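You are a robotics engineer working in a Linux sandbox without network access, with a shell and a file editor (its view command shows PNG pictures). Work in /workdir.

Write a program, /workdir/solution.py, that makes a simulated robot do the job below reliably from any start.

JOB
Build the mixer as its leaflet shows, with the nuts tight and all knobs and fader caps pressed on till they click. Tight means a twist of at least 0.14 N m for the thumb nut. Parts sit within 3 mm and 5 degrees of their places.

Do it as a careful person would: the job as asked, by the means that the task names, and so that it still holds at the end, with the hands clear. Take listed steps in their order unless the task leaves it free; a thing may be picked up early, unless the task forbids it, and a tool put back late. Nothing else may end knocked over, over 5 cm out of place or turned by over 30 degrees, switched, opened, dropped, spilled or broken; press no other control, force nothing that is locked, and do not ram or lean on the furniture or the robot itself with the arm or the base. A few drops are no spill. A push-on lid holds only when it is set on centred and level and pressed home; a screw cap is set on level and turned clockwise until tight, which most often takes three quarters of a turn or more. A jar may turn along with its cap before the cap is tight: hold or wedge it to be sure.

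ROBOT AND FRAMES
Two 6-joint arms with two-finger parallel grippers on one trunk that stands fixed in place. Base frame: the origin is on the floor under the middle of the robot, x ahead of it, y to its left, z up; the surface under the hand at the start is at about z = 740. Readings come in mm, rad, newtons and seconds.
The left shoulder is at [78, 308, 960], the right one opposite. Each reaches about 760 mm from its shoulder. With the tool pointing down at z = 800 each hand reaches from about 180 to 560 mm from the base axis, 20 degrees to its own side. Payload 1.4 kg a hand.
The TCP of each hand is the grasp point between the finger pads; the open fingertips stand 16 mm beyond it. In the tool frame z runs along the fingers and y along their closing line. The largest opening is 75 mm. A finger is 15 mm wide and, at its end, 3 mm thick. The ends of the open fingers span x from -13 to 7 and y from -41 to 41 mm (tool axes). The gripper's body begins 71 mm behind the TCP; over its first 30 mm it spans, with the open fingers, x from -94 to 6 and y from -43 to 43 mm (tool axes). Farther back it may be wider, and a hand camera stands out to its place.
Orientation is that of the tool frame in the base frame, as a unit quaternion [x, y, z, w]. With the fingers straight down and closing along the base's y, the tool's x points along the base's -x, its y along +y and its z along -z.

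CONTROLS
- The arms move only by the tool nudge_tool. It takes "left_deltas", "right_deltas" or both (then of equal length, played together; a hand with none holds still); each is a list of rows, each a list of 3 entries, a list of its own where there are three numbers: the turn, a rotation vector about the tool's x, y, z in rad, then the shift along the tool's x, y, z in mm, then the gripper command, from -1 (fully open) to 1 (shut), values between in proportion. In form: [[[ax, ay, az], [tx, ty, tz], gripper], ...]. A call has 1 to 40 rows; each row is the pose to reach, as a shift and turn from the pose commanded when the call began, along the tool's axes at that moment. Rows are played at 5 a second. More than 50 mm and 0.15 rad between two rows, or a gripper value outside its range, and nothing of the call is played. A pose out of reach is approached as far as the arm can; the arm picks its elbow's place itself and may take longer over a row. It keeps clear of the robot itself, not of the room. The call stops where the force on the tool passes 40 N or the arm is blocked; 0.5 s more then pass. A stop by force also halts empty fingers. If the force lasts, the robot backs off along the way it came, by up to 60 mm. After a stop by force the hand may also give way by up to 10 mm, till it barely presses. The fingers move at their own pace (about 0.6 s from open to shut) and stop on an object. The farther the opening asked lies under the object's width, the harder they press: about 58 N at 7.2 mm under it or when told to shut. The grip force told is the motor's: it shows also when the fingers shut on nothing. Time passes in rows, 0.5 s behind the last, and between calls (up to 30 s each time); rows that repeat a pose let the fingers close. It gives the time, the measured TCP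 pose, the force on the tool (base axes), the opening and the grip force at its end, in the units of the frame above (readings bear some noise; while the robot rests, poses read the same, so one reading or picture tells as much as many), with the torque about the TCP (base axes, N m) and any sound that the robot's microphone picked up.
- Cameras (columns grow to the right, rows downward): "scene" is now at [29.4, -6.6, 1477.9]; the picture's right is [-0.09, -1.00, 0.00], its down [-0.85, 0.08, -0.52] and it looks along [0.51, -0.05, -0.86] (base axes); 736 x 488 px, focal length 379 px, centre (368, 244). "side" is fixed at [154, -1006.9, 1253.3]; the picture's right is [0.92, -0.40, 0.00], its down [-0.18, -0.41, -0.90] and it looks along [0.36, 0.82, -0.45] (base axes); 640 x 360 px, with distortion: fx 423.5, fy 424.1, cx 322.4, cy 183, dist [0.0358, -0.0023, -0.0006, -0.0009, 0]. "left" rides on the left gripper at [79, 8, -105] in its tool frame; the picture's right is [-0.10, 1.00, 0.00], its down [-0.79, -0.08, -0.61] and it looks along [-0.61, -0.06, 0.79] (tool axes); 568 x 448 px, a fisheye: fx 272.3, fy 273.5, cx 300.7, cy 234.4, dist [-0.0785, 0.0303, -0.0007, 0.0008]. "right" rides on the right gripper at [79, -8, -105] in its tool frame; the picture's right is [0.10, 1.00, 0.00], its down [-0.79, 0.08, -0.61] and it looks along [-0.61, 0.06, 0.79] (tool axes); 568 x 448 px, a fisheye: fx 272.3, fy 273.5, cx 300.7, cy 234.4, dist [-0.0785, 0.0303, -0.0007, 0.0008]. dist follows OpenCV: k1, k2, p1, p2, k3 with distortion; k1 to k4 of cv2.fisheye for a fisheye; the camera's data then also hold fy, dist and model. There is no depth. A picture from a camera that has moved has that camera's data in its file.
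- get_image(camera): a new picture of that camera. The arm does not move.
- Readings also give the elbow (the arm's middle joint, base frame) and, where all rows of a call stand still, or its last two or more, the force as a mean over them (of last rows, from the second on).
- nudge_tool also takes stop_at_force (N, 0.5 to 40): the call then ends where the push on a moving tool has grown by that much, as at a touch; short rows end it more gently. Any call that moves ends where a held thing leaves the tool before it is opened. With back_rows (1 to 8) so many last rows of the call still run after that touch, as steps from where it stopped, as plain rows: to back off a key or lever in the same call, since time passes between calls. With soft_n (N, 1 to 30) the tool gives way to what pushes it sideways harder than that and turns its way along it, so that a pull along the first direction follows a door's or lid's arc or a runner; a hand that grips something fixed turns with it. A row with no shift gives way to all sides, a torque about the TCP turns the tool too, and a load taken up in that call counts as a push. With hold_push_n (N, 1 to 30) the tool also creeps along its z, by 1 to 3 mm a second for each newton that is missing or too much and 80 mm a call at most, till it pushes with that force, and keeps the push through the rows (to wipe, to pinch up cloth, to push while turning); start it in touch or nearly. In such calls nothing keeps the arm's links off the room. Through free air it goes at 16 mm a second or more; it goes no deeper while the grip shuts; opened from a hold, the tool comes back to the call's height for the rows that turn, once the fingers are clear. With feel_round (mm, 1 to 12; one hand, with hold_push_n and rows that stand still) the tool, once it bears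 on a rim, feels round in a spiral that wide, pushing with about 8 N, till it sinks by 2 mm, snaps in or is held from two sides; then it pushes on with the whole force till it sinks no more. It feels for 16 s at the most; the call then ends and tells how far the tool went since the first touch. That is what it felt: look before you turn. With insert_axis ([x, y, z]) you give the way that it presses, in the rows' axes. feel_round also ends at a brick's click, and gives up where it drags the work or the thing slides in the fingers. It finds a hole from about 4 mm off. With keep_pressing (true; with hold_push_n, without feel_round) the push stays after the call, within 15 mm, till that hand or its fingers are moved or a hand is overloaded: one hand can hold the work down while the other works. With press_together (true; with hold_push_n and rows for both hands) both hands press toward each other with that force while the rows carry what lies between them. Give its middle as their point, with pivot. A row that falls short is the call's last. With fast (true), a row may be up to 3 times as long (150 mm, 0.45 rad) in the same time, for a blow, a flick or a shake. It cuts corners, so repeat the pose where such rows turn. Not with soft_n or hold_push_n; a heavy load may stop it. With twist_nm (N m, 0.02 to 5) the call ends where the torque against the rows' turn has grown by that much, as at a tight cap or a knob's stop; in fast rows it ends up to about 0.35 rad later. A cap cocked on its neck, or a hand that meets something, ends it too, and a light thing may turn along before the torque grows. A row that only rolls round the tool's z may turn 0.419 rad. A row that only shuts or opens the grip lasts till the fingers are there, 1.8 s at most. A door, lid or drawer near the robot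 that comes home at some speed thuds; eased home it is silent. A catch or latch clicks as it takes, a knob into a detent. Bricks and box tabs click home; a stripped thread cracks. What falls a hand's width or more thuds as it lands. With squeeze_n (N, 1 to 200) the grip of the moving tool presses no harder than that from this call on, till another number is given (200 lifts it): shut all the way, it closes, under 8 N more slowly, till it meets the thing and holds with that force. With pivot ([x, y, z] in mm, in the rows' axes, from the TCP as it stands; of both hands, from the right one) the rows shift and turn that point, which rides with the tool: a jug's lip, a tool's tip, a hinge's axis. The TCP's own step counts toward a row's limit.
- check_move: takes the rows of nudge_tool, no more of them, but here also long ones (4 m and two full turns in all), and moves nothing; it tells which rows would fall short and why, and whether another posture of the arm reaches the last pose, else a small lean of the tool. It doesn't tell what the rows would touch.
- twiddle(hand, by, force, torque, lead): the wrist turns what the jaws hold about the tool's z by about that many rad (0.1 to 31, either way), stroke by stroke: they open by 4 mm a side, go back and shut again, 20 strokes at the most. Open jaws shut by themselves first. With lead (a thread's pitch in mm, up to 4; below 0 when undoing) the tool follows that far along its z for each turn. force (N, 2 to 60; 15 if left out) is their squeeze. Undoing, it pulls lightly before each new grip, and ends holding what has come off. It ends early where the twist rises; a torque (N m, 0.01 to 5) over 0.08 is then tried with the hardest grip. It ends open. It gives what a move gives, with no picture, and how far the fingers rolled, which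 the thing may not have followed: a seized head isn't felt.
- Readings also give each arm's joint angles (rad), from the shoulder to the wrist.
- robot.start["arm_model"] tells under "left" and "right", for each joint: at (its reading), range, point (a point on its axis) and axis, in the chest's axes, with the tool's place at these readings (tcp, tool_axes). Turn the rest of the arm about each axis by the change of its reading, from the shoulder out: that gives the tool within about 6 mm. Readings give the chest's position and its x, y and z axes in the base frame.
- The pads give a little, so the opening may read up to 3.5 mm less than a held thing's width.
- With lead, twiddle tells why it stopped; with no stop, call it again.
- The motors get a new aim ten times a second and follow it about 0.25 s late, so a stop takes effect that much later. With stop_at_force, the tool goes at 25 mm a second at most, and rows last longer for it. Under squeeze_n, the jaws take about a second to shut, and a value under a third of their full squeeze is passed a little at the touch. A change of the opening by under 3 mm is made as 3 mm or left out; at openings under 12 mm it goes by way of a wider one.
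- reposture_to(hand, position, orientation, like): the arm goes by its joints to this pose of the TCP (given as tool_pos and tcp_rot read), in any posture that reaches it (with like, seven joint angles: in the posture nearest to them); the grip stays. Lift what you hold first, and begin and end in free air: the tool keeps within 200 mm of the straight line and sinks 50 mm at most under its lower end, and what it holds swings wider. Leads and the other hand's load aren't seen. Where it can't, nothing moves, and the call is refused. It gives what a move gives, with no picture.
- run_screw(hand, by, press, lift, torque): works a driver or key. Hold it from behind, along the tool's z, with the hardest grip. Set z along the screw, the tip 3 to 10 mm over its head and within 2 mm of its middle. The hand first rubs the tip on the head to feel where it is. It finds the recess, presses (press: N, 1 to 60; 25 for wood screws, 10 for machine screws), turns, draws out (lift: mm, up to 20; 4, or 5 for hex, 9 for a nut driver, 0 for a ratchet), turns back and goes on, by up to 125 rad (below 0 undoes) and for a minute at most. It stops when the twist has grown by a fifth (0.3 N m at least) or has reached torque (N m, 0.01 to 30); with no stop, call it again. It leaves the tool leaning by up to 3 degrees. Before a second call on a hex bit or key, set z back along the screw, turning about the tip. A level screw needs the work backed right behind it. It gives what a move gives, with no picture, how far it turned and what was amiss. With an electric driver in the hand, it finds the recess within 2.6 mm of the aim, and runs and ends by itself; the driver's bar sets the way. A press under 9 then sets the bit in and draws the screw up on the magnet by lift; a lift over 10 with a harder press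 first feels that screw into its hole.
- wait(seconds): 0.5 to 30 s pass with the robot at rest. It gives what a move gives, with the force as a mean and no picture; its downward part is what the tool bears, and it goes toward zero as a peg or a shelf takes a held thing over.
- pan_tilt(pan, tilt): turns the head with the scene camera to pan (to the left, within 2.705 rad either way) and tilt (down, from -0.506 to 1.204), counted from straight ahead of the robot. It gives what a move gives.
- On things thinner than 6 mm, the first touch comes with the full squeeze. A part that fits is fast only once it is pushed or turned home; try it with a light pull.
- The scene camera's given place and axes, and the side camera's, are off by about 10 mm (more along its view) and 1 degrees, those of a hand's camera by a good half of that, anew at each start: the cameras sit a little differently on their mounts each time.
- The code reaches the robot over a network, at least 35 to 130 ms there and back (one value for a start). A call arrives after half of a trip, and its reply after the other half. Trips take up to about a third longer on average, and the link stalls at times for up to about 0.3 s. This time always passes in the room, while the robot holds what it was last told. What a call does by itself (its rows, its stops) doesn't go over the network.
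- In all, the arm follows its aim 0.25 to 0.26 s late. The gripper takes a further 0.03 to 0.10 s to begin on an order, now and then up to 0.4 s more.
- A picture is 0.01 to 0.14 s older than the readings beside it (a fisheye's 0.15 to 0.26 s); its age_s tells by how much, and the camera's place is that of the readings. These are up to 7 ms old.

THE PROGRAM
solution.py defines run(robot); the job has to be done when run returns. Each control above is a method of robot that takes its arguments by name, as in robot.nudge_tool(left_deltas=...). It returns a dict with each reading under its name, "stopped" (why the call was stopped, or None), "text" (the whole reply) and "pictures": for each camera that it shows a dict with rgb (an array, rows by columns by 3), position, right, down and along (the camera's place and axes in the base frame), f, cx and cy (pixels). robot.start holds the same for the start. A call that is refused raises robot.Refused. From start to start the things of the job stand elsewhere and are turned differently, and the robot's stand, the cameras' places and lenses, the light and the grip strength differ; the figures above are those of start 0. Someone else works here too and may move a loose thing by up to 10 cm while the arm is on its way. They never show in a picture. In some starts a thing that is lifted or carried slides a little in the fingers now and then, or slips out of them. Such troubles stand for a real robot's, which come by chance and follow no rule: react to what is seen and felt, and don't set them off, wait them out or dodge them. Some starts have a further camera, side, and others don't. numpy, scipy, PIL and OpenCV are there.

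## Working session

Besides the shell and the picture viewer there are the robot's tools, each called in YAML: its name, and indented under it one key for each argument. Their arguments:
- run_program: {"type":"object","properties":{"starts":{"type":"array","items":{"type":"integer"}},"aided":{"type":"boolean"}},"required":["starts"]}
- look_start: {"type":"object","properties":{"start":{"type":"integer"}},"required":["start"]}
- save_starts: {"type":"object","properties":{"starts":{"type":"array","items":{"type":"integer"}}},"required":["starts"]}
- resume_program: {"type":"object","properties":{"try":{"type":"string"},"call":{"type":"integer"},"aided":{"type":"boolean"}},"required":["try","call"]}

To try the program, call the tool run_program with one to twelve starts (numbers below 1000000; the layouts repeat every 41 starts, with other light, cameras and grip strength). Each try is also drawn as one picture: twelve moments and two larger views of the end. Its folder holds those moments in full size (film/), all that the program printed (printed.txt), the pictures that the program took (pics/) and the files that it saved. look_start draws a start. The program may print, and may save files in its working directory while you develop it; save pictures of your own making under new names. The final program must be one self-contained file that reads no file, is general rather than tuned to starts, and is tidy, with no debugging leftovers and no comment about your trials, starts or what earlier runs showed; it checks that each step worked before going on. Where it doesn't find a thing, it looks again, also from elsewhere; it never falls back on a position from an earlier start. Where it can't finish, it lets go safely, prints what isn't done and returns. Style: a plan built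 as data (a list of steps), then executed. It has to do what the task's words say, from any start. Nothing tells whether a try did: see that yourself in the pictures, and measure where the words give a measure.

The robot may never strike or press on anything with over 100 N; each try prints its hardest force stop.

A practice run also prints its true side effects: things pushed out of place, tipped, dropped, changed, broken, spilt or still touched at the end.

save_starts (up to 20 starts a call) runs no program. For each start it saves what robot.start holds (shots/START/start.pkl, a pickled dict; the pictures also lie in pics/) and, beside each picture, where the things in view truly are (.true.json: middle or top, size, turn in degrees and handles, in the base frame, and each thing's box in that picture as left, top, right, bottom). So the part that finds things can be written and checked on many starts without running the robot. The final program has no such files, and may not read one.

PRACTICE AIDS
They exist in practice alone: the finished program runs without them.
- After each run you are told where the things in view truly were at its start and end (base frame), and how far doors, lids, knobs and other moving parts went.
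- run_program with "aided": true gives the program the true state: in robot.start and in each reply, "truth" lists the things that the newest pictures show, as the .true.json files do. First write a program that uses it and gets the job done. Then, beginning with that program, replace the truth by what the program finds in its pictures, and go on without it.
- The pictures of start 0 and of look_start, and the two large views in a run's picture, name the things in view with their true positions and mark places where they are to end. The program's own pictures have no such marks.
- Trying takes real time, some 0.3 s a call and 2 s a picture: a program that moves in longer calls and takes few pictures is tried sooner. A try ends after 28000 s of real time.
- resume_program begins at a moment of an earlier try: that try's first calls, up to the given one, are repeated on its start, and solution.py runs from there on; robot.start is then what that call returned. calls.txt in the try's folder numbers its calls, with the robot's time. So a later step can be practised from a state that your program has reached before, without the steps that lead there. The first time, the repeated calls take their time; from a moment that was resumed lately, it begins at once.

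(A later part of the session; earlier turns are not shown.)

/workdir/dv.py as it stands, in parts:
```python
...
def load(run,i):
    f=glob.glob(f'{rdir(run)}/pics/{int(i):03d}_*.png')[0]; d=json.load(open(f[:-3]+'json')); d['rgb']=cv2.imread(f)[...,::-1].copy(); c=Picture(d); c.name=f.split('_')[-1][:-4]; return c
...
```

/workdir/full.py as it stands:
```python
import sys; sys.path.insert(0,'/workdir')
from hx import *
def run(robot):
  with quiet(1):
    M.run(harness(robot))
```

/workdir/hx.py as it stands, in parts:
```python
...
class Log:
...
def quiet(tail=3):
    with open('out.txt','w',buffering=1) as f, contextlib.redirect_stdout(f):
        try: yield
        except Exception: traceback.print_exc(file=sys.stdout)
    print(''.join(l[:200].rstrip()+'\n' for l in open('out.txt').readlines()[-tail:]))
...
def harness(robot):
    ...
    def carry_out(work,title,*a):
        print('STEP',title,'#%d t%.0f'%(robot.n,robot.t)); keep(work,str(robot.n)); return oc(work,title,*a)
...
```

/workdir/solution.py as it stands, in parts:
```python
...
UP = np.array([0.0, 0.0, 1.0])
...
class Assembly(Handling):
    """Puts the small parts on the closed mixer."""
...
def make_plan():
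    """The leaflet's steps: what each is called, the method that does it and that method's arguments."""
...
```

```bash
cd /workdir; python3 - <<'E'
import json,glob,re
for f in sorted(glob.glob('runs/064_start27/pics/*.json'),key=lambda f:int(re.findall(r'/(\d+)_',f)[-1]))[-150:]:
    d=json.load(open(f)); print(f.split('/')[-1][:-5],[round(x) for x in d['position']],end=' | ')
E
tail -3 runs/064_start27/calls.txt
```

```text
991_left [449, -44, 950] | 994_left [447, -50, 941] | 997_left [442, -50, 927] | 1004_left [445, -52, 926] | 1009_left [447, -50, 914] | 1016_left [448, -49, 936] | 1018_left [495, 398, 862] | 1025_left [390, 76, 904] | 1027_left [390, 76, 898] | 1031_left [394, 80, 883] | 1039_left [392, 77, 883] | 1043_left [391, 78, 882] | 1047_left [390, 80, 882] | 1054_left [392, 78, 883] | 1060_left [390, 79, 882] | 1067_left [390, 80, 882] | 1071_left [390, 78, 873] | 1077_left [393, 78, 893] | 1079_left [534, 433, 833] | 1081_left [513, 463, 871] | 1083_left [518, 380, 872] | 1094_left [270, 417, 1050] | 1095_right [290, -76, 1005] | 1097_left [381, 423, 1011] | 1098_right [273, -120, 1020] | 1100_left [266, 350, 1044] | 1101_right [342, -122, 988] | 1103_left [344, 358, 1013] | 1104_right [365, -324, 1011] | 1106_left [336, 152, 979] | 1107_right [289, -323, 1039] | 1110_left [248, 128, 1021] | 1111_right [383, -371, 1007] | 1113_left [290, 126, 1010] | 1114_right [293, -419, 1055] | 1117_left [529, 466, 834] | 1119_left [506, 489, 870] | 1121_left [510, 417, 875] | 1123_left [499, 430, 882] | 1129_left [234, 454, 1047] | 1130_right [259, -120, 1001] | 1132_left [378, 428, 1009] | 1133_right [270, -125, 1019] | 1135_left [265, 328, 1046] | 1136_right [340, -95, 987] | 1138_left [321, 319, 1015] | 1139_right [339, -290, 1015] | 1141_left [338, 168, 975]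 | 1142_right [296, -336, 1036] | 1144_left [259, 144, 1041] | 1145_right [390, -392, 1026] | 1147_left [277, 135, 1018] | 1148_right [285, -428, 1057] | 1151_left [532, 432, 833] | 1153_left [510, 462, 872] | 1155_left [514, 382, 872] | 1157_left [500, 430, 884] | 1163_left [237, 419, 1058] | 1164_right [258, -80, 1014] | 1166_left [401, 434, 1031] | 1167_right [292, -129, 1035] | 1169_left [260, 348, 1052] | 1170_right [333, -117, 990] | 1172_left [336, 353, 1024] | 1173_right [360, -323, 1024] | 1175_left [358, 152, 971] | 1176_right [309, -315, 1033] | 1178_left [255, 162, 1040] | 1179_right [390, -411, 1024] | 1181_left [304, 128, 1006] | 1182_right [311, -418, 1050] | 1187_left [529, 468, 834] | 1189_left [510, 491, 872] | 1191_left [511, 417, 873] | 1193_left [500, 430, 885] | 1199_left [273, 416, 1052] | 1200_right [293, -74, 1006] | 1202_left [390, 445, 1017] | 1203_right [287, -130, 1024] | 1205_left [279, 348, 1048] | 1206_right [351, -114, 985] | 1208_left [308, 334, 1023] | 1209_right [330, -306, 1019] | 1211_left [359, 150, 980] | 1212_right [316, -318, 1041] | 1214_left [278, 125, 1036] | 1215_right [419, -362, 1016] | 1217_left [306, 131, 1021] | 1218_right [306, -417, 1062] | 1222_left [532, 433, 836] | 1224_left [508, 462, 872] | 1226_left [513, 382, 872] | 1228_left [498, 432, 884] | 1234_left [253, 415, 1063] | 1235_right [272, -69, 1016] | 1237_left [351, 418, 1015] | 1238_right [244, -114, 1023] | 1240_left [288, 325, 1036] | 1241_right [359, -92, 977] | 1243_left [338, 347, 1017] | 1244_right [359, -315, 1012] | 1246_left [339, 129, 978] | 1247_right [294, -295, 1037] | 1249_left [292, 180, 1037] | 1250_right [428, -424, 1021] | 1252_left [282, 133, 1007] | 1253_right [288, -424, 1049] | 1256_left [527, 466, 834] | 1258_left [508, 486, 874] | 1260_left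 [511, 415, 871] | 1262_left [497, 430, 883] | 1269_left [249, 418, 1059] | 1270_right [270, -81, 1015] | 1272_left [386, 469, 1013] | 1273_right [283, -159, 1018] | 1275_left [275, 331, 1052] | 1276_right [344, -99, 992] | 1278_left [349, 334, 1013] | 1279_right [366, -299, 1012] | 1281_left [378, 164, 994] | 1282_right [332, -326, 1053] | 1284_left [277, 161, 1040] | 1285_right [423, -400, 1026] | 1287_left [277, 123, 1018] | 1288_right [278, -413, 1056] | 1291_left [531, 431, 833] | 1293_left [511, 462, 875] | 1295_left [514, 382, 870] | 1305_left [223, -68, 874] | 1313_right [381, -116, 959] | 1315_right [358, -66, 996] | 1317_right [366, -166, 995] | 1324_right [487, -140, 951] | 1327_right [490, -138, 943] | 1332_right [486, -140, 930] | 1335_right [490, -140, 929] | 1342_right [489, -140, 929] | 1345_right [489, -140, 929] | 1350_right [490, -137, 929] | 1357_right [490, -138, 930] | 1361_right [489, -138, 926] | 1368_right [491, -139, 930] | 1372_right [488, -140, 928] | 1377_right [493, -140, 929] | 1384_right [488, -141, 930] | 1391_right [490, -137, 926] | 1395_right [489, -139, 930] | 1402_right [490, -142, 930] | 1408_right [491, -135, 915] | 1413_right [309, -385, 894] | 1349 2491.2 s nudge_tool
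1350 2493.4 s nudge_tool
1351 2497.8 s nudge_tool
```

```bash
cd /workdir; python3 - <<'E'
import cv2,numpy as np
n=['1079_left','1081_left','1083_left','1097_left','1117_left','1123_left']
ims=[cv2.imread(f'runs/064_start27/pics/{k}.png') for k in n]
cv2.imwrite('v/a.png',np.vstack([np.hstack(ims[:3]),np.hstack(ims[3:])]))
E
sed -n 1020,1040p runs/064_start27/calls.txt | tr '\n' ';'
```

```text
1020 2007.7 s nudge_tool;1021 2008.7 s nudge_tool;1022 2010.2 s nudge_tool;1023 2011.2 s nudge_tool;1024 2012.5 s nudge_tool;1025 2013.7 s nudge_tool;1026 2015.1 s nudge_tool;1027 2017.3 s nudge_tool;1028 2020.7 s nudge_tool;1029 2023.9 s nudge_tool;1030 2024.0 s get_image;1031 2024.1 s get_image;1032 2026.2 s nudge_tool;1033 2026.2 s get_image;1034 2026.4 s get_image;1035 2028.4 s nudge_tool;1036 2028.5 s get_image;1037 2028.6 s get_image;1038 2031.2 s nudge_tool;1039 2031.3 s get_image;1040 2031.4 s get_image;
```

View /workdir/v/a.png

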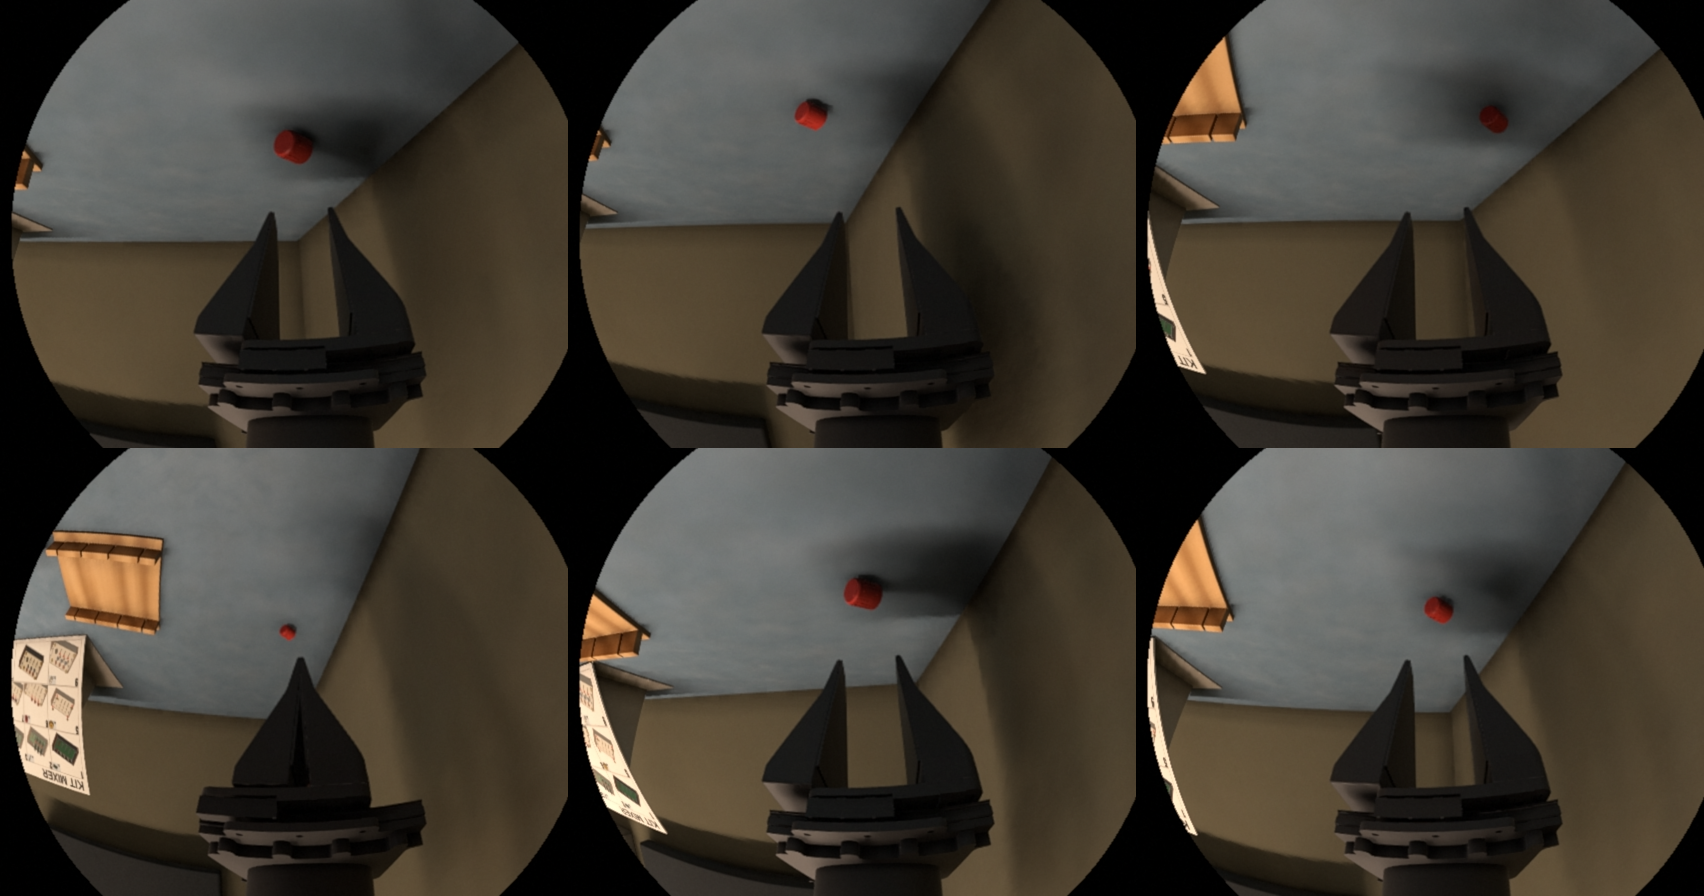

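```bash
cd /workdir; python3 - <<'E'
import json,glob,re
for f in sorted(glob.glob('runs/064_start27/pics/*.json'),key=lambda f:int(re.findall(r'/(\d+)_',f)[-1]))[:-150]:
    d=json.load(open(f)); p=d['position']
    if 'left' in f and p[1]>230: print(f.split('/')[-1][:-10],[round(x) for x in p],end=' | ')
E
```

```text
000 [220, 406, 1071] | 004 [270, 418, 1054] | 007 [388, 421, 1022] | 010 [293, 317, 1046] | 014 [338, 302, 1021] | 057 [258, 250, 900] | 112 [261, 290, 901] | 149 [253, 328, 898] | 165 [320, 277, 900] | 203 [478, 298, 943] | 207 [474, 299, 898] | 210 [474, 300, 900] | 221 [250, 413, 1065] | 224 [377, 432, 1022] | 227 [299, 334, 1040] | 231 [357, 319, 1028] | 245 [587, 408, 970] | 247 [588, 418, 881] | 256 [249, 452, 1057] | 259 [355, 406, 1008] | 262 [303, 301, 1036] | 265 [345, 304, 1024] | 279 [538, 468, 889] | 281 [546, 468, 814] | 290 [280, 420, 1057] | 294 [360, 449, 1019] | 297 [282, 333, 1032] | 300 [327, 328, 1024] | 314 [567, 473, 885] | 318 [564, 472, 812] | 326 [405, 356, 937] | 329 [406, 354, 940] | 338 [294, 376, 948] | 341 [290, 377, 901] | 361 [461, 252, 948] | 365 [472, 253, 908] | 367 [472, 255, 909] | 564 [277, 409, 1054] | 567 [368, 442, 1016] | 570 [268, 324, 1062] | 574 [322, 321, 1013] | 678 [220, 325, 896] | 883 [576, 316, 809] | 985 [259, 287, 912] | 
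```

View /workdir/runs/064_start27/film.png

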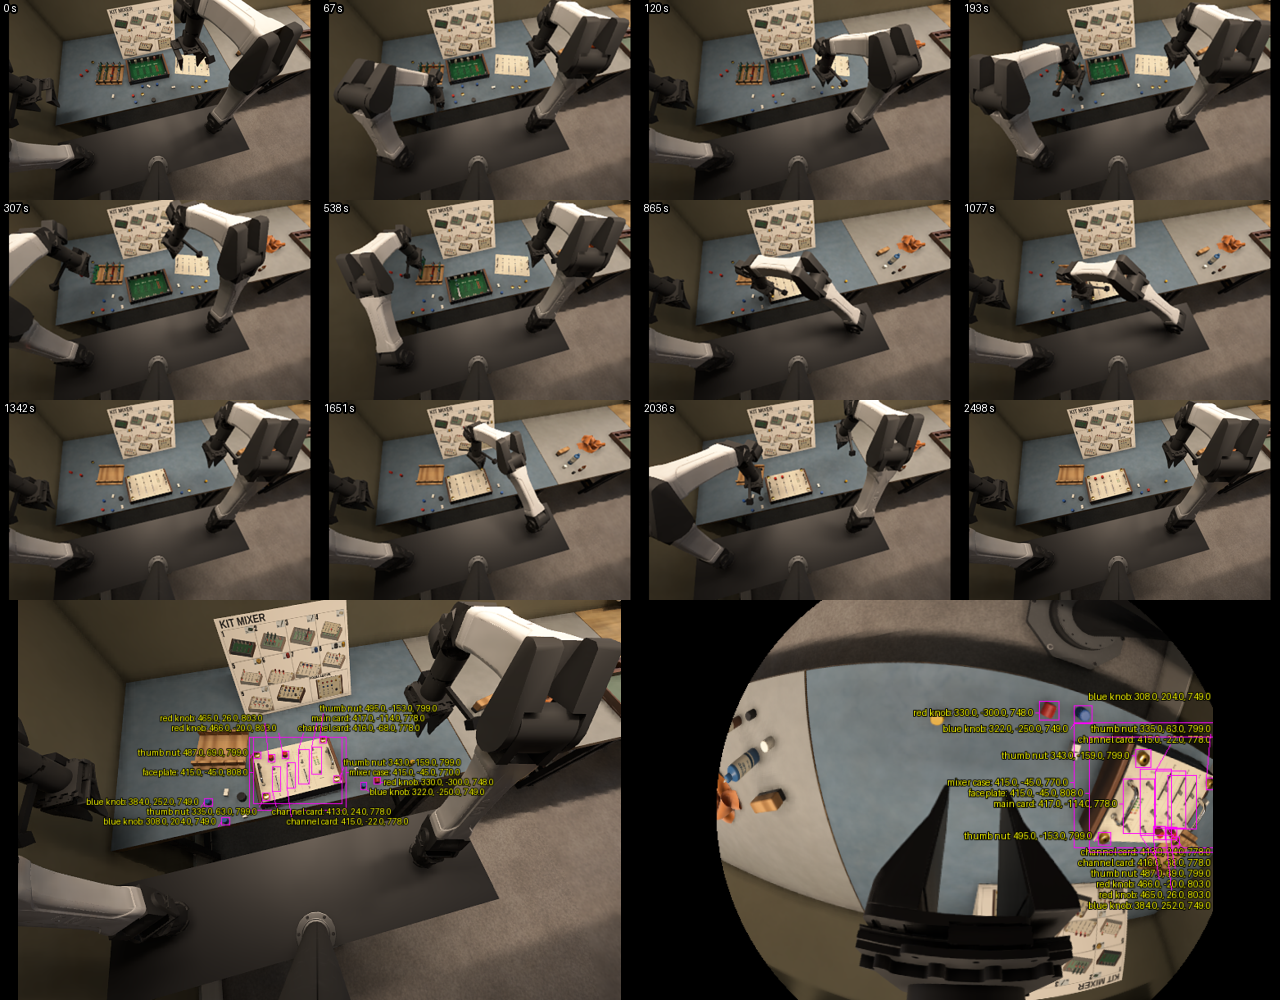

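```bash
cd /workdir; python3 - <<'E'
import cv2,numpy as np
n=['007_left','224_left','245_left','259_left','279_left','314_left']
ims=[cv2.imread(f'runs/064_start27/pics/{k}.png') for k in n]
cv2.imwrite('v/a.png',np.vstack([np.hstack(ims[:3]),np.hstack(ims[3:])]))
E
```

```text
(no output)
```

View /workdir/v/a.png

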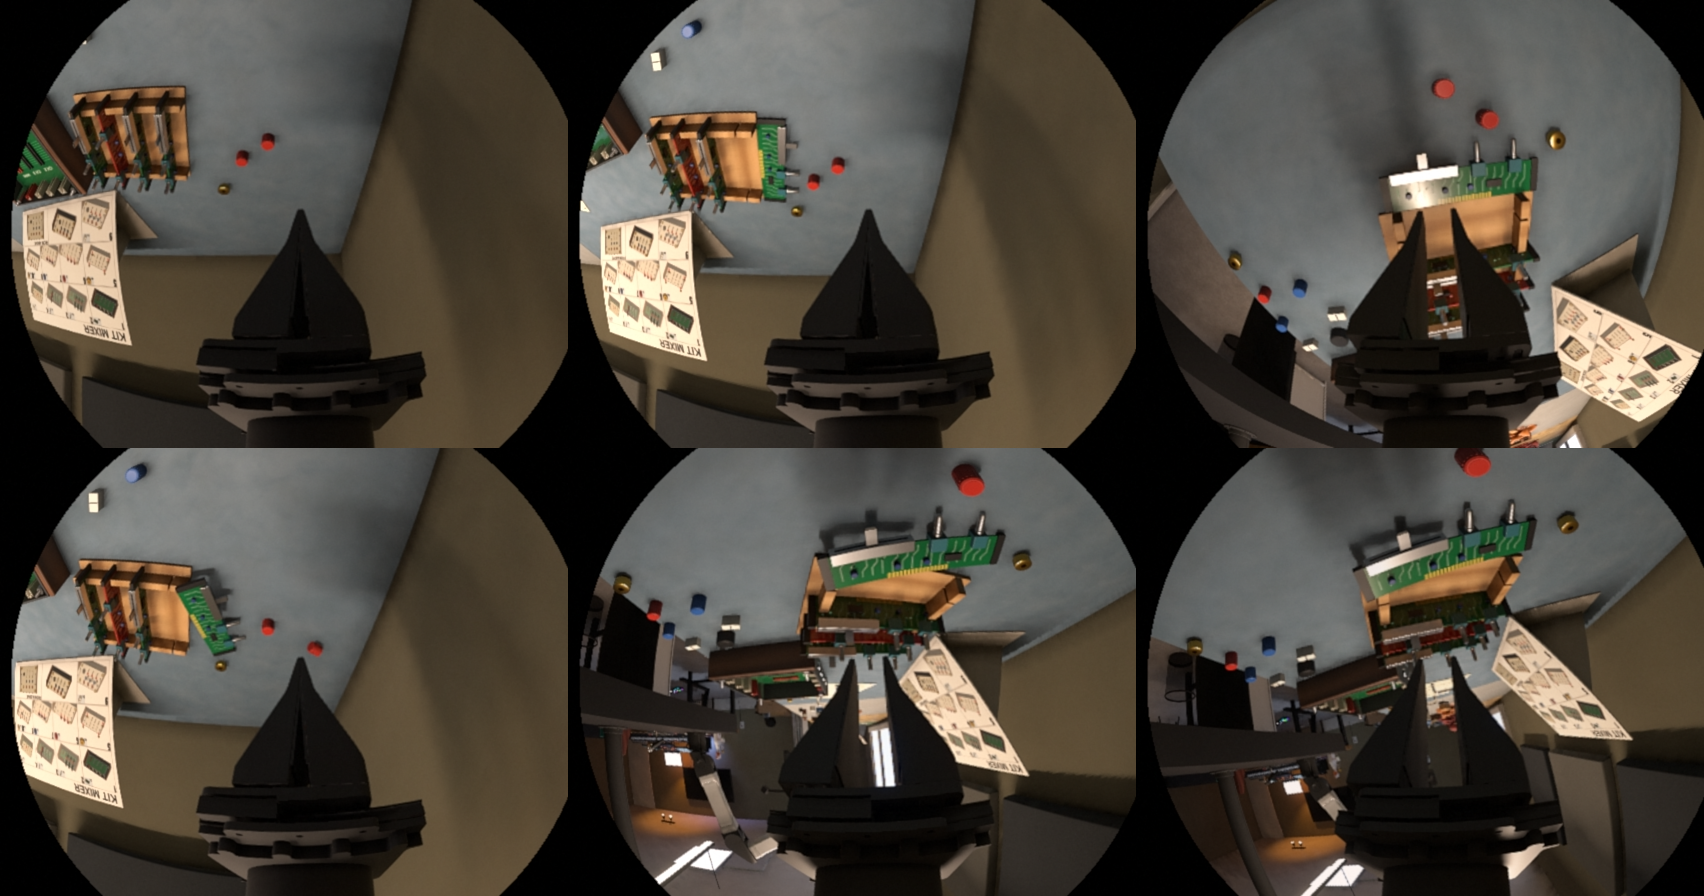

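```bash
cd /workdir; python3 - <<'E'
import cv2,numpy as np
n=['210_left','247_left','281_left','318_left','326_left','338_left']
ims=[cv2.imread(f'runs/064_start27/pics/{k}.png') for k in n]
cv2.imwrite('v/a.png',np.vstack([np.hstack(ims[:3]),np.hstack(ims[3:])]))
E
ls runs/064_start27/pics | grep png | sort -n | sed -n 100,150p | tr '\n' ' '; sed -n 198,250p runs/064_start27/calls.txt | tr '\n' ';'
```

```text
361_left.png 365_left.png 367_left.png 374_left.png 378_left.png 384_left.png 386_left.png 390_left.png 397_left.png 399_left.png 405_left.png 407_left.png 411_left.png 418_left.png 421_left.png 427_left.png 430_right.png 434_right.png 440_right.png 441_left.png 445_left.png 449_left.png 454_left.png 459_left.png 464_left.png 466_left.png 468_left.png 471_left.png 475_left.png 478_right.png 486_right.png 489_right.png 497_right.png 501_right.png 508_right.png 513_right.png 516_right.png 524_right.png 529_right.png 534_right.png 539_right.png 545_right.png 550_right.png 555_right.png 564_left.png 565_right.png 567_left.png 568_right.png 570_left.png 571_right.png 574_left.png 198 307.0 s nudge_tool;199 307.1 s get_image;200 307.2 s get_image;201 309.7 s nudge_tool;202 309.7 s get_image;203 309.9 s get_image;204 311.9 s nudge_tool;205 312.0 s get_image;206 312.1 s get_image;207 314.1 s nudge_tool;208 314.2 s get_image;209 314.4 s get_image;210 317.0 s nudge_tool;211 341.7 s nudge_tool;212 341.8 s get_image;213 343.4 s nudge_tool;214 343.4 s get_image;215 345.4 s nudge_tool;216 346.4 s nudge_tool;217 347.8 s nudge_tool;218 349.8 s nudge_tool;219 351.1 s nudge_tool;220 357.1 s nudge_tool;221 359.9 s nudge_tool;222 360.0 s get_image;223 360.1 s get_image;224 362.2 s nudge_tool;225 362.2 s get_image;226 362.4 s get_image;227 364.6 s nudge_tool;228 364.7 s get_image;229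 364.8 s get_image;230 367.2 s nudge_tool;231 367.3 s get_image;232 367.5 s get_image;233 369.7 s nudge_tool;234 369.8 s get_image;235 369.9 s get_image;236 372.0 s nudge_tool;237 372.0 s get_image;238 372.2 s get_image;239 374.2 s nudge_tool;240 374.3 s get_image;241 374.4 s get_image;242 377.1 s nudge_tool;243 399.5 s nudge_tool;244 399.6 s get_image;245 400.9 s nudge_tool;246 401.0 s get_image;247 403.0 s nudge_tool;248 404.0 s nudge_tool;249 405.4 s nudge_tool;250 406.6 s nudge_tool;
```

View /workdir/v/a.png

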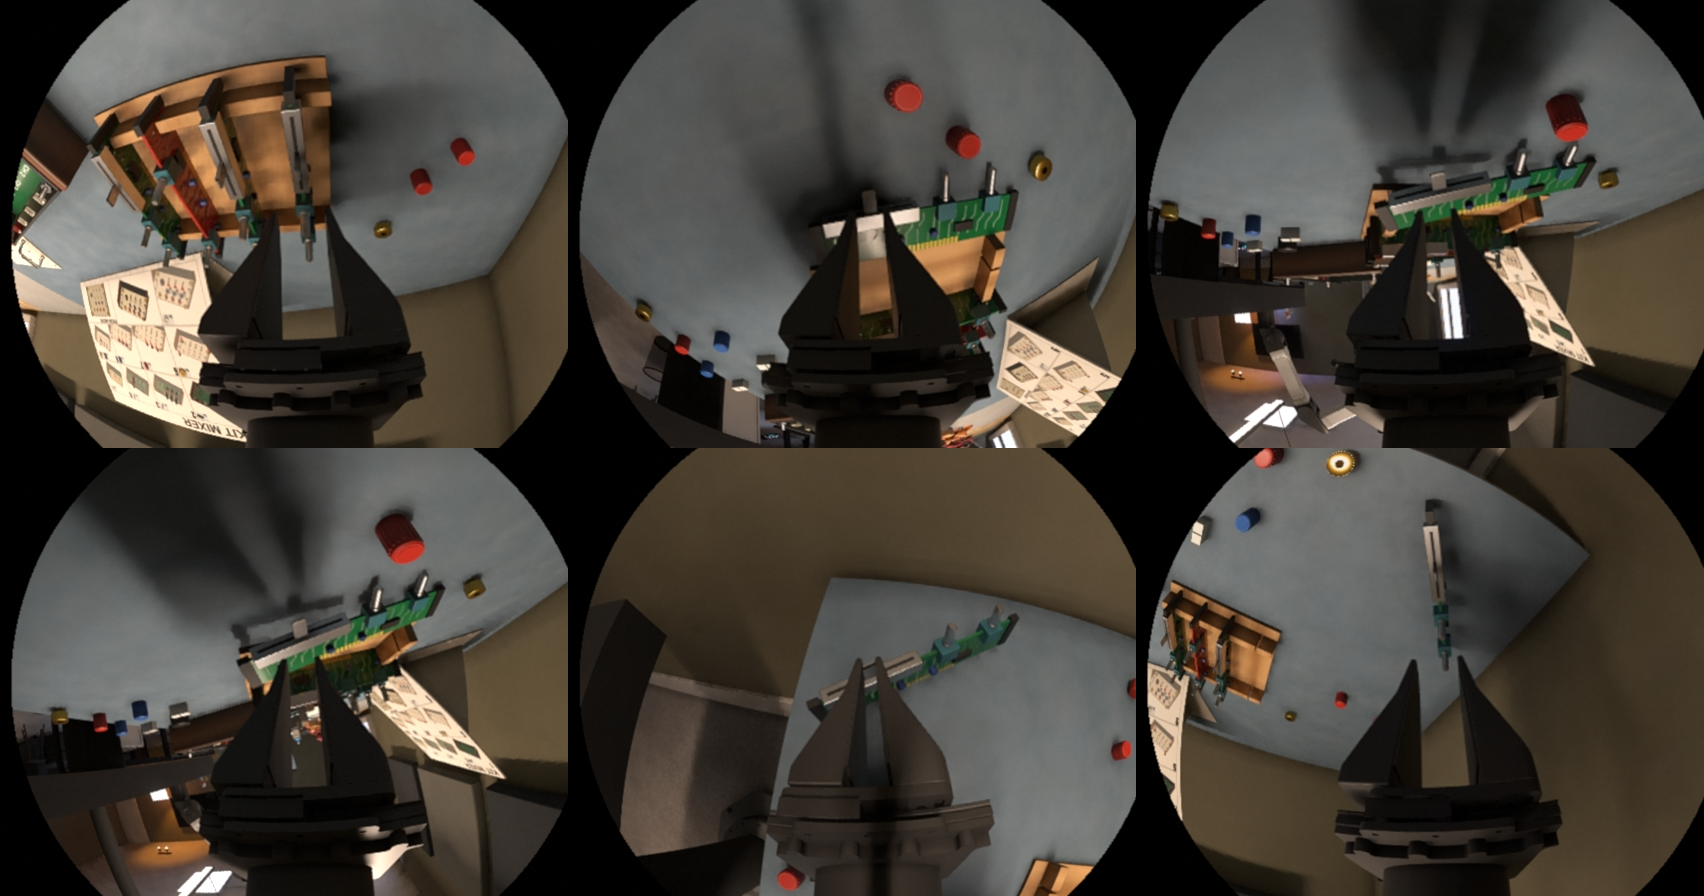

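```bash
cd /workdir; for r in $(ls -d runs/0[3-6]*_start*); do f=$r/out.txt; [ -f $f ] || f=$r/printed.txt; n=$(wc -l < $r/calls.txt); s=$(grep -h "slipped out" $f | grep -v RAISED | sed 's/ slipped out of the.*//' | tr '\n' ';'); [ $n -gt 500 ] && echo -n "${r#runs/} " && [ -n "$s" ] && echo "[$s]"; done; echo; cat src/b_vision.py
```

```text
030_start1 [faceplate: the plate;]
030_start12 030_start13 030_start16 030_start2 030_start4 030_start7 035_start3 035_start42 035_start48 035_start5 035_start51 035_start57 035_start65 037_start17 037_start41 037_start9 038_start17 039_start11 039_start14 039_start15 039_start18 039_start19 039_start22 039_start23 039_start6 042_start41 042_start42 042_start46 047_start47 047_start51 047_start52 048_start49 048_start53 049_start54 049_start56 049_start57 049_start58 050_start50 050_start59 050_start60 050_start61 050_start62 050_start63 051_start63 052_start63 053_start63 054_start63 055_start64 055_start65 055_start83 055_start84 055_start98 055_start99 056_start98 057_start98 058_start65 059_start85 059_start86 059_start87 059_start88 059_start89 059_start90 059_start93 062_start86 063_start100 063_start101 063_start102 063_start103 063_start94 063_start95 063_start96 063_start97 064_start25 064_start26 064_start27 [card of channel 1: the card;card of channel 1: the card;]
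064_start28 064_start29 064_start31 064_start32 
# ---------------------------------------------------------------- pictures and outline fitting

ANY = (-1, -1, -1)
OPPONENT = np.array([[0.4, 0.55, 0.25], [0.95, -1.05, 0.1], [0.45, 0.45, -0.9]])
BODY_ROW = 325  # the gripper's body fills a hand camera's picture from this row on


class Picture:
    """A camera's picture with its lens model. Points are in the camera's own frame."""

    def __init__(self, data):
        self.rgb = np.asarray(data["rgb"])
        axes = Rotation.from_matrix(np.array([data["right"], data["down"], data["along"]]).T)
        self.pose = pose(axes.as_matrix(), data["position"])
        self.focal = np.array([data["f"], data.get("fy", data["f"])])
        self.centre = np.array([data["cx"], data["cy"]])
        self.fisheye = data["dist"] if data.get("model") == "fisheye" else None

    def stretch(self, angle):
        return np.polyval([*self.fisheye[::-1], 1], angle ** 2)

    def project(self, points):
        if self.fisheye is None:
            return points[..., :2] / points[..., 2:] * self.focal + self.centre
        radius = norm(points[..., :2], axis=-1) + 1e-9
        angle = np.minimum(np.arctan2(radius, points[..., 2]), 1.6)
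        return points[..., :2] * (angle * self.stretch(angle) / radius)[..., None] * self.focal + self.centre

    def rays(self, pixels):
        flat = (np.asarray(pixels, float) - self.centre) / self.focal
        radius = norm(flat, axis=-1) + 1e-9
        angle = np.arctan(radius)
        if self.fisheye is not None:
            for _ in range(8):
                angle = radius / self.stretch(angle)
        return np.concatenate([flat * (np.sin(angle) / radius)[..., None], np.cos(angle)[..., None]], -1)

    def shows(self, pixels, rim=5):
        rows, columns = self.rgb.shape[:2]
        if self.fisheye is None:
            return ((pixels > rim) & (pixels < [columns - 1 - rim, rows - 1 - rim])).all(-1)
        inside = ((pixels > rim) & (pixels < [columns - 1 - rim, BODY_ROW])).all(-1)
        return inside & (norm((pixels - self.centre) / self.focal, axis=-1) < 0.98)

    def colours(self, pixels):
        pixels = pixels.astype(np.float32)
        return cv2.remap(self.rgb, pixels[..., 0], pixels[..., 1], cv2.INTER_LINEAR).astype(float)

    @functools.lru_cache(maxsize=4)
    def gradients(self, blur):
        smooth = cv2.GaussianBlur(self.rgb.astype(np.float32), (0, 0), blur)
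        level = cv2.GaussianBlur(smooth.mean(2), (0, 0), 3)[..., None]
        gain = (130 / (level + 30)) ** 0.7 * blur / 8
        smooth = smooth @ OPPONENT.T.astype(np.float32)
        return [cv2.Sobel(smooth, cv2.CV_32F, *way) * gain for way in ((1, 0), (0, 1))]


class Solid:
    """A convex body between two matching polygons. flat: a mark on a surface; vivid: known by its hue alone."""

    def __init__(self, lower, upper, top, side=None, tracked=True, flat=False, vivid=False):
        V = self.corners = np.vstack([lower, upper]).astype(float)
        n = len(lower)
        i, j = np.arange(n), (np.arange(n) + 1) % n
        self.middle = V.mean(0)
        self.radius = norm(V - self.middle, axis=1).max()
        normals = np.vstack([np.cross(V[j + n] - V[i], V[i + n] - V[j]), np.cross(V[1] - V[0], V[2] - V[1]),
                             np.cross(V[n + 1] - V[n], V[n + 2] - V[n + 1])])
        faces = np.vstack([(V[i] + V[j] + V[i + n] + V[j + n]) / 4, V[:n].mean(0), V[n:].mean(0)])
        outward = np.sign(((faces - self.middle) * normals).sum(1))
        self.normals = normals * (outward / norm(normals, axis=1))[:, None]
        self.offsets = (self.normals * faces).sum(1)
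        edges = np.vstack([np.c_[i + n, j + n, i, 0 * i + n + 1], np.c_[i, j, i, 0 * i + n], np.c_[j, j + n, i, j]])
        self.edges = edges[:n] if flat else edges  # two corners and two faces each
        self.sharp = (self.normals[self.edges[:, 2]] * self.normals[self.edges[:, 3]]).sum(1) < 0.6
        side = np.multiply(top, 0.62) if side is None else side
        self.colours = np.where((self.normals[:, 2] > 0.6)[:, None] | flat, top, side).astype(float)
        self.tracked, self.vivid = tracked, vivid

    def at(self, T):
        other = copy.copy(self)
        other.corners, other.middle = apply(T, self.corners), apply(T, self.middle)
        other.normals = self.normals @ T[:3, :3].T
        other.offsets = self.offsets + other.normals @ T[:3, 3]
        return other


def box(xs, ys, zs, *colours, **options):
    ring = [(xs[0], ys[0]), (xs[1], ys[0]), (xs[1], ys[1]), (xs[0], ys[1])]
    return Solid(*([(x, y, z) for x, y in ring] for z in zs), *colours, **options)


def around(middle, half):
    return middle - half, middle + half


def cylinder(x, y, radius, zs, *colours, sides=16, **options):
    angles = np.arange(sides) * 2 * np.pi / sides
    ring = np.c_[np.cos(angles), np.sin(angles)] * 2 / (1 + np.cos(np.pi / sides))
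    rings = (np.c_[ring * r + (x, y), np.full(sides, z)] for r, z in zip(np.broadcast_to(radius, 2), zs))
    return Solid(*rings, *colours, **options)


def cast(scene, rays):
    """Colour, index and distance of the solid that each ray meets. scene: (solids, pose) pairs."""
    colour, index, depth = np.full((len(rays), 3), -1.0), np.full(len(rays), -1), np.full(len(rays), np.inf)
    count = itertools.count()
    for solids, T in scene:
        eye, ways = -T[:3, 3] @ T[:3, :3], rays @ T[:3, :3]
        for solid, k in zip(solids, count):
            sight = solid.middle - eye
            tangent = sight @ sight - solid.radius ** 2
            near = np.nonzero(ways @ sight > (np.sqrt(tangent) if tangent > 0 else -np.inf))[0]
            if len(near):
                slope = ways[near] @ solid.normals.T
                reach = (solid.offsets - solid.normals @ eye) / np.where(abs(slope) < 1e-9, 1e-9, slope)
                entries = np.where(slope <= -1e-9, reach, -np.inf)
                entry, leave = entries.max(1), np.where(slope > -1e-9, reach, np.inf).min(1)
                hit = (0 < entry) & (entry < leave) & (entry < depth[near])
                near = near[hit]
                colour[near], index[near], depth[near] = solid.colours[entries.argmax(1)[hit]], k, entry[hit]
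    return colour, index, depth


class Outline:
    """The visible edge points of a model, with their normals and colour steps in a picture."""

    def __init__(self, picture, solids, T, others=(), spacing=4.0):
        self.picture = picture
        eye = -T[:3, 3] @ T[:3, :3]
        ends, owner = [], []
        for k, solid in enumerate(solids):
            if solid.tracked:
                a, b = (solid.normals @ eye > solid.offsets)[solid.edges[:, 2:]].T
                ends.append(solid.corners[solid.edges[(a != b) | (a & b & solid.sharp), :2]])
                owner += [k] * len(ends[-1])
        ends = np.vstack(ends)
        lengths = norm(np.diff(picture.project(apply(T, ends)), axis=1)[:, 0], axis=1)
        counts = np.minimum(lengths / spacing + np.arange(len(ends)) * 0.618 % 1, 60).astype(int)
        edge = np.repeat(np.arange(len(ends)), counts)
        part = (np.arange(len(edge)) - (np.cumsum(counts) - counts)[edge] + 0.5) / counts[edge]
        along = (ends[:, 1] - ends[:, 0])[edge]
        self.points, self.owner = ends[edge, 0] + part[:, None] * along, np.array(owner, int)[edge]
        self.pixels = picture.project(apply(T, self.points))
        along = picture.project(apply(T, self.points + along * 1e-3)) - self.pixels
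        self.normals = along[:, ::-1] * [-1, 1] / (norm(along, axis=1)[:, None] + 1e-12)
        self.steps, self.vivid = np.zeros_like(self.points), np.array([solid.vivid for solid in solids])[self.owner]
        self.keep(picture.shows(self.pixels))
        beside = np.vstack([self.pixels + 0.6 * self.normals, self.pixels - 0.6 * self.normals])
        colour, index, depth = (np.array(np.split(a, 2)) for a in cast([(solids, T), *others], picture.rays(beside)))
        own = index == self.owner
        in_front = np.where(own, np.inf, depth).min(0) > norm(apply(T, self.points), axis=1) - 6
        unknown = colour[..., 0] < 0
        steps = (colour[0] - colour[1]) @ OPPONENT.T
        sizes = norm(steps, axis=1)
        steps[self.vivid, 0] = 0
        self.steps = np.where(unknown.any(0)[:, None], 0, steps / (norm(steps, axis=1)[:, None] + 1e-9))
        self.keep(own.any(0) & in_front & (unknown.any(0) | (sizes > 22)) & ~(unknown.all(0) & own.all(0)))

    def __len__(self):
        return len(self.points)

    def keep(self, which):
        for name in ("points", "owner", "pixels", "normals", "steps", "vivid"):
            setattr(self, name, getattr(self, name)[which])

    def response(self, offsets, blur):
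        """How strongly the picture shows each point's edge at the given pixel offsets from it."""
        at = (self.pixels[:, None] + offsets).astype(np.float32)
        gx, gy = (cv2.remap(g, at[..., 0], at[..., 1], cv2.INTER_CUBIC if blur < 1 else cv2.INTER_LINEAR)
                  for g in self.picture.gradients(blur))
        nx, ny = self.normals.T[..., None, None].astype(np.float32)
        across, along = gx * nx + gy * ny, gy * nx - gx * ny
        size = norm(across, axis=-1)
        terms = across * self.steps[:, None].astype(np.float32)
        hue = terms[..., 1] + terms[..., 2]
        expected = hue + np.where(self.vivid[:, None], np.minimum(0.7 * abs(across[..., 0]), 2 * hue), terms[..., 0])
        match = np.where(self.steps.any(1)[:, None], expected, 0.7 * size)
        return match * np.clip(match / (np.hypot(size, 1.5 * norm(along, axis=-1)) + 1e-3), 0, 1)

    def nearest_edges(self, reach):
        """For each point the offset of the best edge along its normal, and a weight for it."""
        way = np.arange(-reach - 0.5, reach + 0.51, 0.5)
        offsets, aside = way[:, None] * self.normals[:, None], 0.8 * self.normals[:, None, ::-1] * [1, -1]
        r = sum(self.response(offsets + s * aside, 0.8 if reach < 6 else 1.2) for s in (-1, 1)) / 2
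        mid = r[:, 1:-1]
        peaks = (mid >= r[:, :-2]) & (mid > r[:, 2:]) & (mid > 2.2)
        merit = peaks * mid / (mid + 6) * np.exp(-0.7 * (way[1:-1] / reach) ** 2)
        best = merit.argmax(1)
        a, b, c = (r[np.arange(len(r)), best + k] for k in range(3))
        between = 0.25 * np.clip((a - c) / np.minimum(a - 2 * b + c, -1e-6), -1, 1)
        return way[best + 1] + between, (merit.max(1) > 0) * b / (b + 6)

    def jacobian(self, T, normals):
        """Pixel shifts along the normals for a small turn and shift of the model in its own frame."""
        points = apply(T, self.points)
        pixels = self.picture.project(points)
        slopes = np.stack([((self.picture.project(points + 0.01 * axis) - pixels) * normals).sum(1) * 100
                           for axis in T[:3, :3].T], 1)
        return np.c_[np.cross(self.points, slopes), slopes]


class Fit:
    """A model drawn onto a picture's edges, from `start`, and held near `guess` by `spread`."""

    def __init__(self, picture, solids, guess, spread, others=(), start=None, reaches=(10, 6, 4, 2.5, 2), spacing=4.0):
        self.pose, self.quality, self.merit = guess if start is None else start, 0.0, 0.0
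        prior = np.diag(np.asarray(spread, float) ** -2)
        for reach in reaches:
            outline = Outline(picture, solids, self.pose, others, spacing)
            if len(outline) < 8:
                return
            offsets, strength = outline.nearest_edges(reach)
            A, away, x = outline.jacobian(self.pose, outline.normals), untwist(inv(guess) @ self.pose), np.zeros(6)
            for limit in np.geomspace(reach * 1.3, max(reach * 0.4, 1.3), 6):
                weights = strength * np.clip(1 - ((offsets - A @ x) / limit) ** 2, 0, 1) ** 2 / (reach * 0.35) ** 2
                x = np.linalg.solve(A.T @ (A * weights[:, None]) + prior, A.T @ (weights * offsets) - prior @ away)
            self.pose = self.pose @ twist(x)
        self.outline, self.found = outline, (strength > 0) & (abs(offsets - A @ x) < 1)
        self.quality = self.found.mean()
        self.merit = self.quality * len(outline) ** 0.3


def likely_poses(picture, solids, T, others, slide, roll, zoom, count):
    """Poses near T whose outlines match best when slid (px), rolled and zoomed in the picture."""
    outline = Outline(picture, solids, T, others, 5.0)
    if len(outline) < 8:
        return []
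    outline.keep(np.random.default_rng(0).permutation(len(outline))[:300])
    n, step, middle = len(outline), 2.5, outline.pixels.mean(0)
    spokes = outline.pixels - middle
    size = norm(spokes, axis=1).max()
    half, pad = int(slide / step) + 1, int(size * np.hypot(roll, zoom) / step) + 2
    line = np.arange(-half - pad, half + pad + 1) * step
    r = outline.response(np.stack(np.meshgrid(line, line), -1).reshape(-1, 2), 1.6).reshape(n, len(line), -1)
    windows = np.lib.stride_tricks.sliding_window_view(r / (r + 6), (2 * half + 1,) * 2, axis=(1, 2))
    trials = []
    for angle, scale in itertools.product(*(np.arange(-int(v * size / 4), int(v * size / 4) + 1) * 4 / size
                                            for v in (roll, zoom))):
        warped = (1 + scale) * spokes @ about_z(angle)[:2, :2]
        column, row = (np.round((warped - spokes) / step).astype(int) + pad).T
        scores = windows[np.arange(n), row, column].sum(0)
        best = np.array(np.unravel_index(scores.argmax(), scores.shape))
        trials.append((scores.max(), middle + warped + step * (best[::-1] - half)))
    chosen, poses = [], []
    for _, pixels in sorted(trials, key=lambda trial: -trial[0]):
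        if len(chosen) < count and all(norm(pixels - other, axis=1).mean() > 5 for other in chosen):
            chosen.append(pixels)
            X, damping = T, np.diag(np.array([0.01, 0.01, 0.05, 30, 30, 30]) ** -2)
            for _ in range(3):
                A = np.vstack([outline.jacobian(X, axis) for axis in np.eye(2)])
                miss = (pixels - picture.project(apply(X, outline.points))).T.ravel()
                X = X @ twist(np.linalg.solve(A.T @ A / n + damping, A.T @ miss / n))
            poses.append(X)
    return poses


def locate(picture, solids, guess, spread, others=(), slide=40, roll=6 * DEG, zoom=0.08, count=3):
    """The best fit of a model whose pose in the camera's frame is roughly known."""
    starts = [guess] + likely_poses(picture, solids, guess, others, slide, roll, zoom, count)
    return max((Fit(picture, solids, guess, spread, others, start) for start in starts), key=lambda fit: fit.merit)
```

```bash
cd /workdir; grep -l "slipped out" runs/*/printed.txt runs/*/out.txt | while read f; do echo "$f: $(grep -h 'slipped out' $f | grep -v RAISED | cut -c1-80 | tr '\n' ';')"; done; cat full.py > solution.py; cat > first.py <<'E'
import sys; sys.path.insert(0,'/workdir')
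from hx import *
def run(robot):
  with quiet(1):
    robot=harness(robot); work=Assembly(robot)
    for step in make_plan()[:5]:
        if not M.carry_out(work,*step): print('GAVE UP'); break
E
cp first.py solution.py
```

```text
runs/064_start27/printed.txt: card of channel 1: the card slipped out of the left hand;card of channel 1: the card slipped out of the left hand;
runs/064_start30/printed.txt: card of channel 1: the card slipped out of the left hand;card of channel 3: the card slipped out of the left hand;
runs/030_start1/out.txt: faceplate: the plate slipped out of the right hand;
runs/037_start8/out.txt: card of channel 2: the card slipped out of the left hand;
runs/039_start20/out.txt: card of channel 3: the card slipped out of the left hand;
runs/049_start50/out.txt: 
runs/059_start92/out.txt: faceplate: the plate slipped out of the right hand;
```

run_program:
  starts: [27,30]
  aided: true

```text
start 27: the program ran to its end; ended at 453 s after 289 calls; force stops 0; side effects: none; picture: runs/065_start27/film.png
truly, at the start (base frame, mm): mixer case middle [551.0, -65.0, 770.0], turned -90.0 degrees; channel card middle [594.0, 259.0, 776.0], turned -103.0 degrees; channel card middle [565.0, 131.0, 776.0], turned -103.0 degrees; channel card middle [584.0, 217.0, 776.0], turned -103.0 degrees; main card middle [575.0, 174.0, 776.0], turned -103.0 degrees; faceplate middle [528.0, -398.0, 758.0], turned -109.0 degrees; thumb nut middle [716.0, 313.0, 746.0], turned -73.0 degrees; thumb nut middle [373.0, 4.0, 746.0], turned -7.0 degrees; thumb nut middle [335.0, -380.0, 746.0], turned 18.0 degrees; thumb nut middle [346.0, -334.0, 746.0], turned 108.0 degrees; red knob middle [646.0, 354.0, 749.0], turned -116.0 degrees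; red knob middle [616.0, 393.0, 749.0], turned -149.0 degrees; red knob middle [375.0, 65.0, 749.0], turned 139.0 degrees; blue knob middle [429.0, -6.0, 749.0], turned -81.0 degrees; blue knob middle [328.0, 57.0, 749.0], turned 46.0 degrees; blue knob middle [422.0, -106.0, 749.0], turned -32.0 degrees
truly, at the end (base frame, mm): mixer case middle [415.0, -42.0, 770.0], turned -87.0 degrees; channel card middle [412.0, 27.0, 778.0], turned -87.0 degrees; channel card middle [417.0, -65.0, 778.0], turned -87.0 degrees; channel card middle [415.0, -18.0, 778.0], turned -87.0 degrees; main card middle [418.0, -111.0, 778.0], turned -87.0 degrees; faceplate middle [528.0, -398.0, 758.0], turned -109.0 degrees; thumb nut middle [716.0, 313.0, 746.0], turned -73.0 degrees; thumb nut middle [376.0, 145.0, 746.0], turned 3.0 degrees; thumb nut middle [335.0, -380.0, 746.0], turned 18.0 degrees; thumb nut middle [346.0, -334.0, 746.0], turned 108.0 degrees; red knob middle [646.0, 354.0, 749.0], turned -116.0 degrees; red knob middle [616.0, 393.0, 749.0], turned -149.0 degrees; red knob middle [316.0, 200.0, 749.0], turned 154.0 degrees; blue knob middle [317.0, 141.0, 749.0], turned 25.0 degrees; blue knob middle [322.0, 323.0, 749.0], turned 91.0 degrees; blue knob middle [382.0, -275.0, 749.0], turned -122.0 degrees
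[288-289] check_card L(op25.9) 3 ->

start 30: the program ran to its end; ended at 474 s after 312 calls; force stops 0; side effects: none; picture: runs/065_start30/film.png
truly, at the start (base frame, mm): mixer case middle [617.0, -65.0, 770.0], turned -91.0 degrees; channel card middle [586.0, 271.0, 776.0], turned -74.0 degrees; channel card middle [623.0, 144.0, 776.0], turned -74.0 degrees; channel card middle [598.0, 229.0, 776.0], turned -74.0 degrees; main card middle [611.0, 186.0, 776.0], turned -74.0 degrees; faceplate middle [618.0, -414.0, 758.0], turned 71.0 degrees; thumb nut middle [473.0, 35.0, 746.0], turned -149.0 degrees; thumb nut middle [422.0, 116.0, 746.0], turned 153.0 degrees; thumb nut middle [461.0, -102.0, 746.0], turned -161.0 degrees; thumb nut middle [441.0, -205.0, 746.0], turned -138.0 degrees; red knob middle [475.0, 118.0, 749.0], turned 2.0 degrees; red knob middle [463.0, 197.0, 749.0], turned 94.0 degrees; red knob middle [518.0, -235.0, 749.0], turned 61.0 degrees; blue knob middle [409.0, 214.0, 749.0], turned 121.0 degrees; blue knob middle [446.0, -357.0, 749.0], turned 126.0 degrees; blue knob middle [467.0, 290.0, 749.0], turned 141.0 degrees
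truly, at the end (base frame, mm): mixer case middle [438.0, -34.0, 770.0], turned -93.0 degrees; channel card middle [443.0, 35.0, 778.0], turned -93.0 degrees; channel card middle [437.0, -57.0, 778.0], turned -93.0 degrees; channel card middle [440.0, -11.0, 778.0], turned -93.0 degrees; main card middle [434.0, -103.0, 778.0], turned -93.0 degrees; faceplate middle [618.0, -414.0, 758.0], turned 71.0 degrees; thumb nut middle [423.0, 329.0, 746.0], turned -44.0 degrees; thumb nut middle [365.0, 251.0, 746.0], turned 168.0 degrees; thumb nut middle [372.0, -390.0, 746.0], turned 143.0 degrees; thumb nut middle [463.0, -256.0, 746.0], turned -155.0 degrees; red knob middle [365.0, 163.0, 749.0], turned 2.0 degrees; red knob middle [463.0, 197.0, 749.0], turned 94.0 degrees; red knob middle [518.0, -235.0, 749.0], turned 61.0 degrees; blue knob middle [409.0, 214.0, 749.0], turned 121.0 degrees; blue knob middle [446.0, -357.0, 749.0], turned 126.0 degrees; blue knob middle [467.0, 290.0, 749.0], turned 141.0 degrees
[311-312] check_card L(op26.0) 3 ->
```

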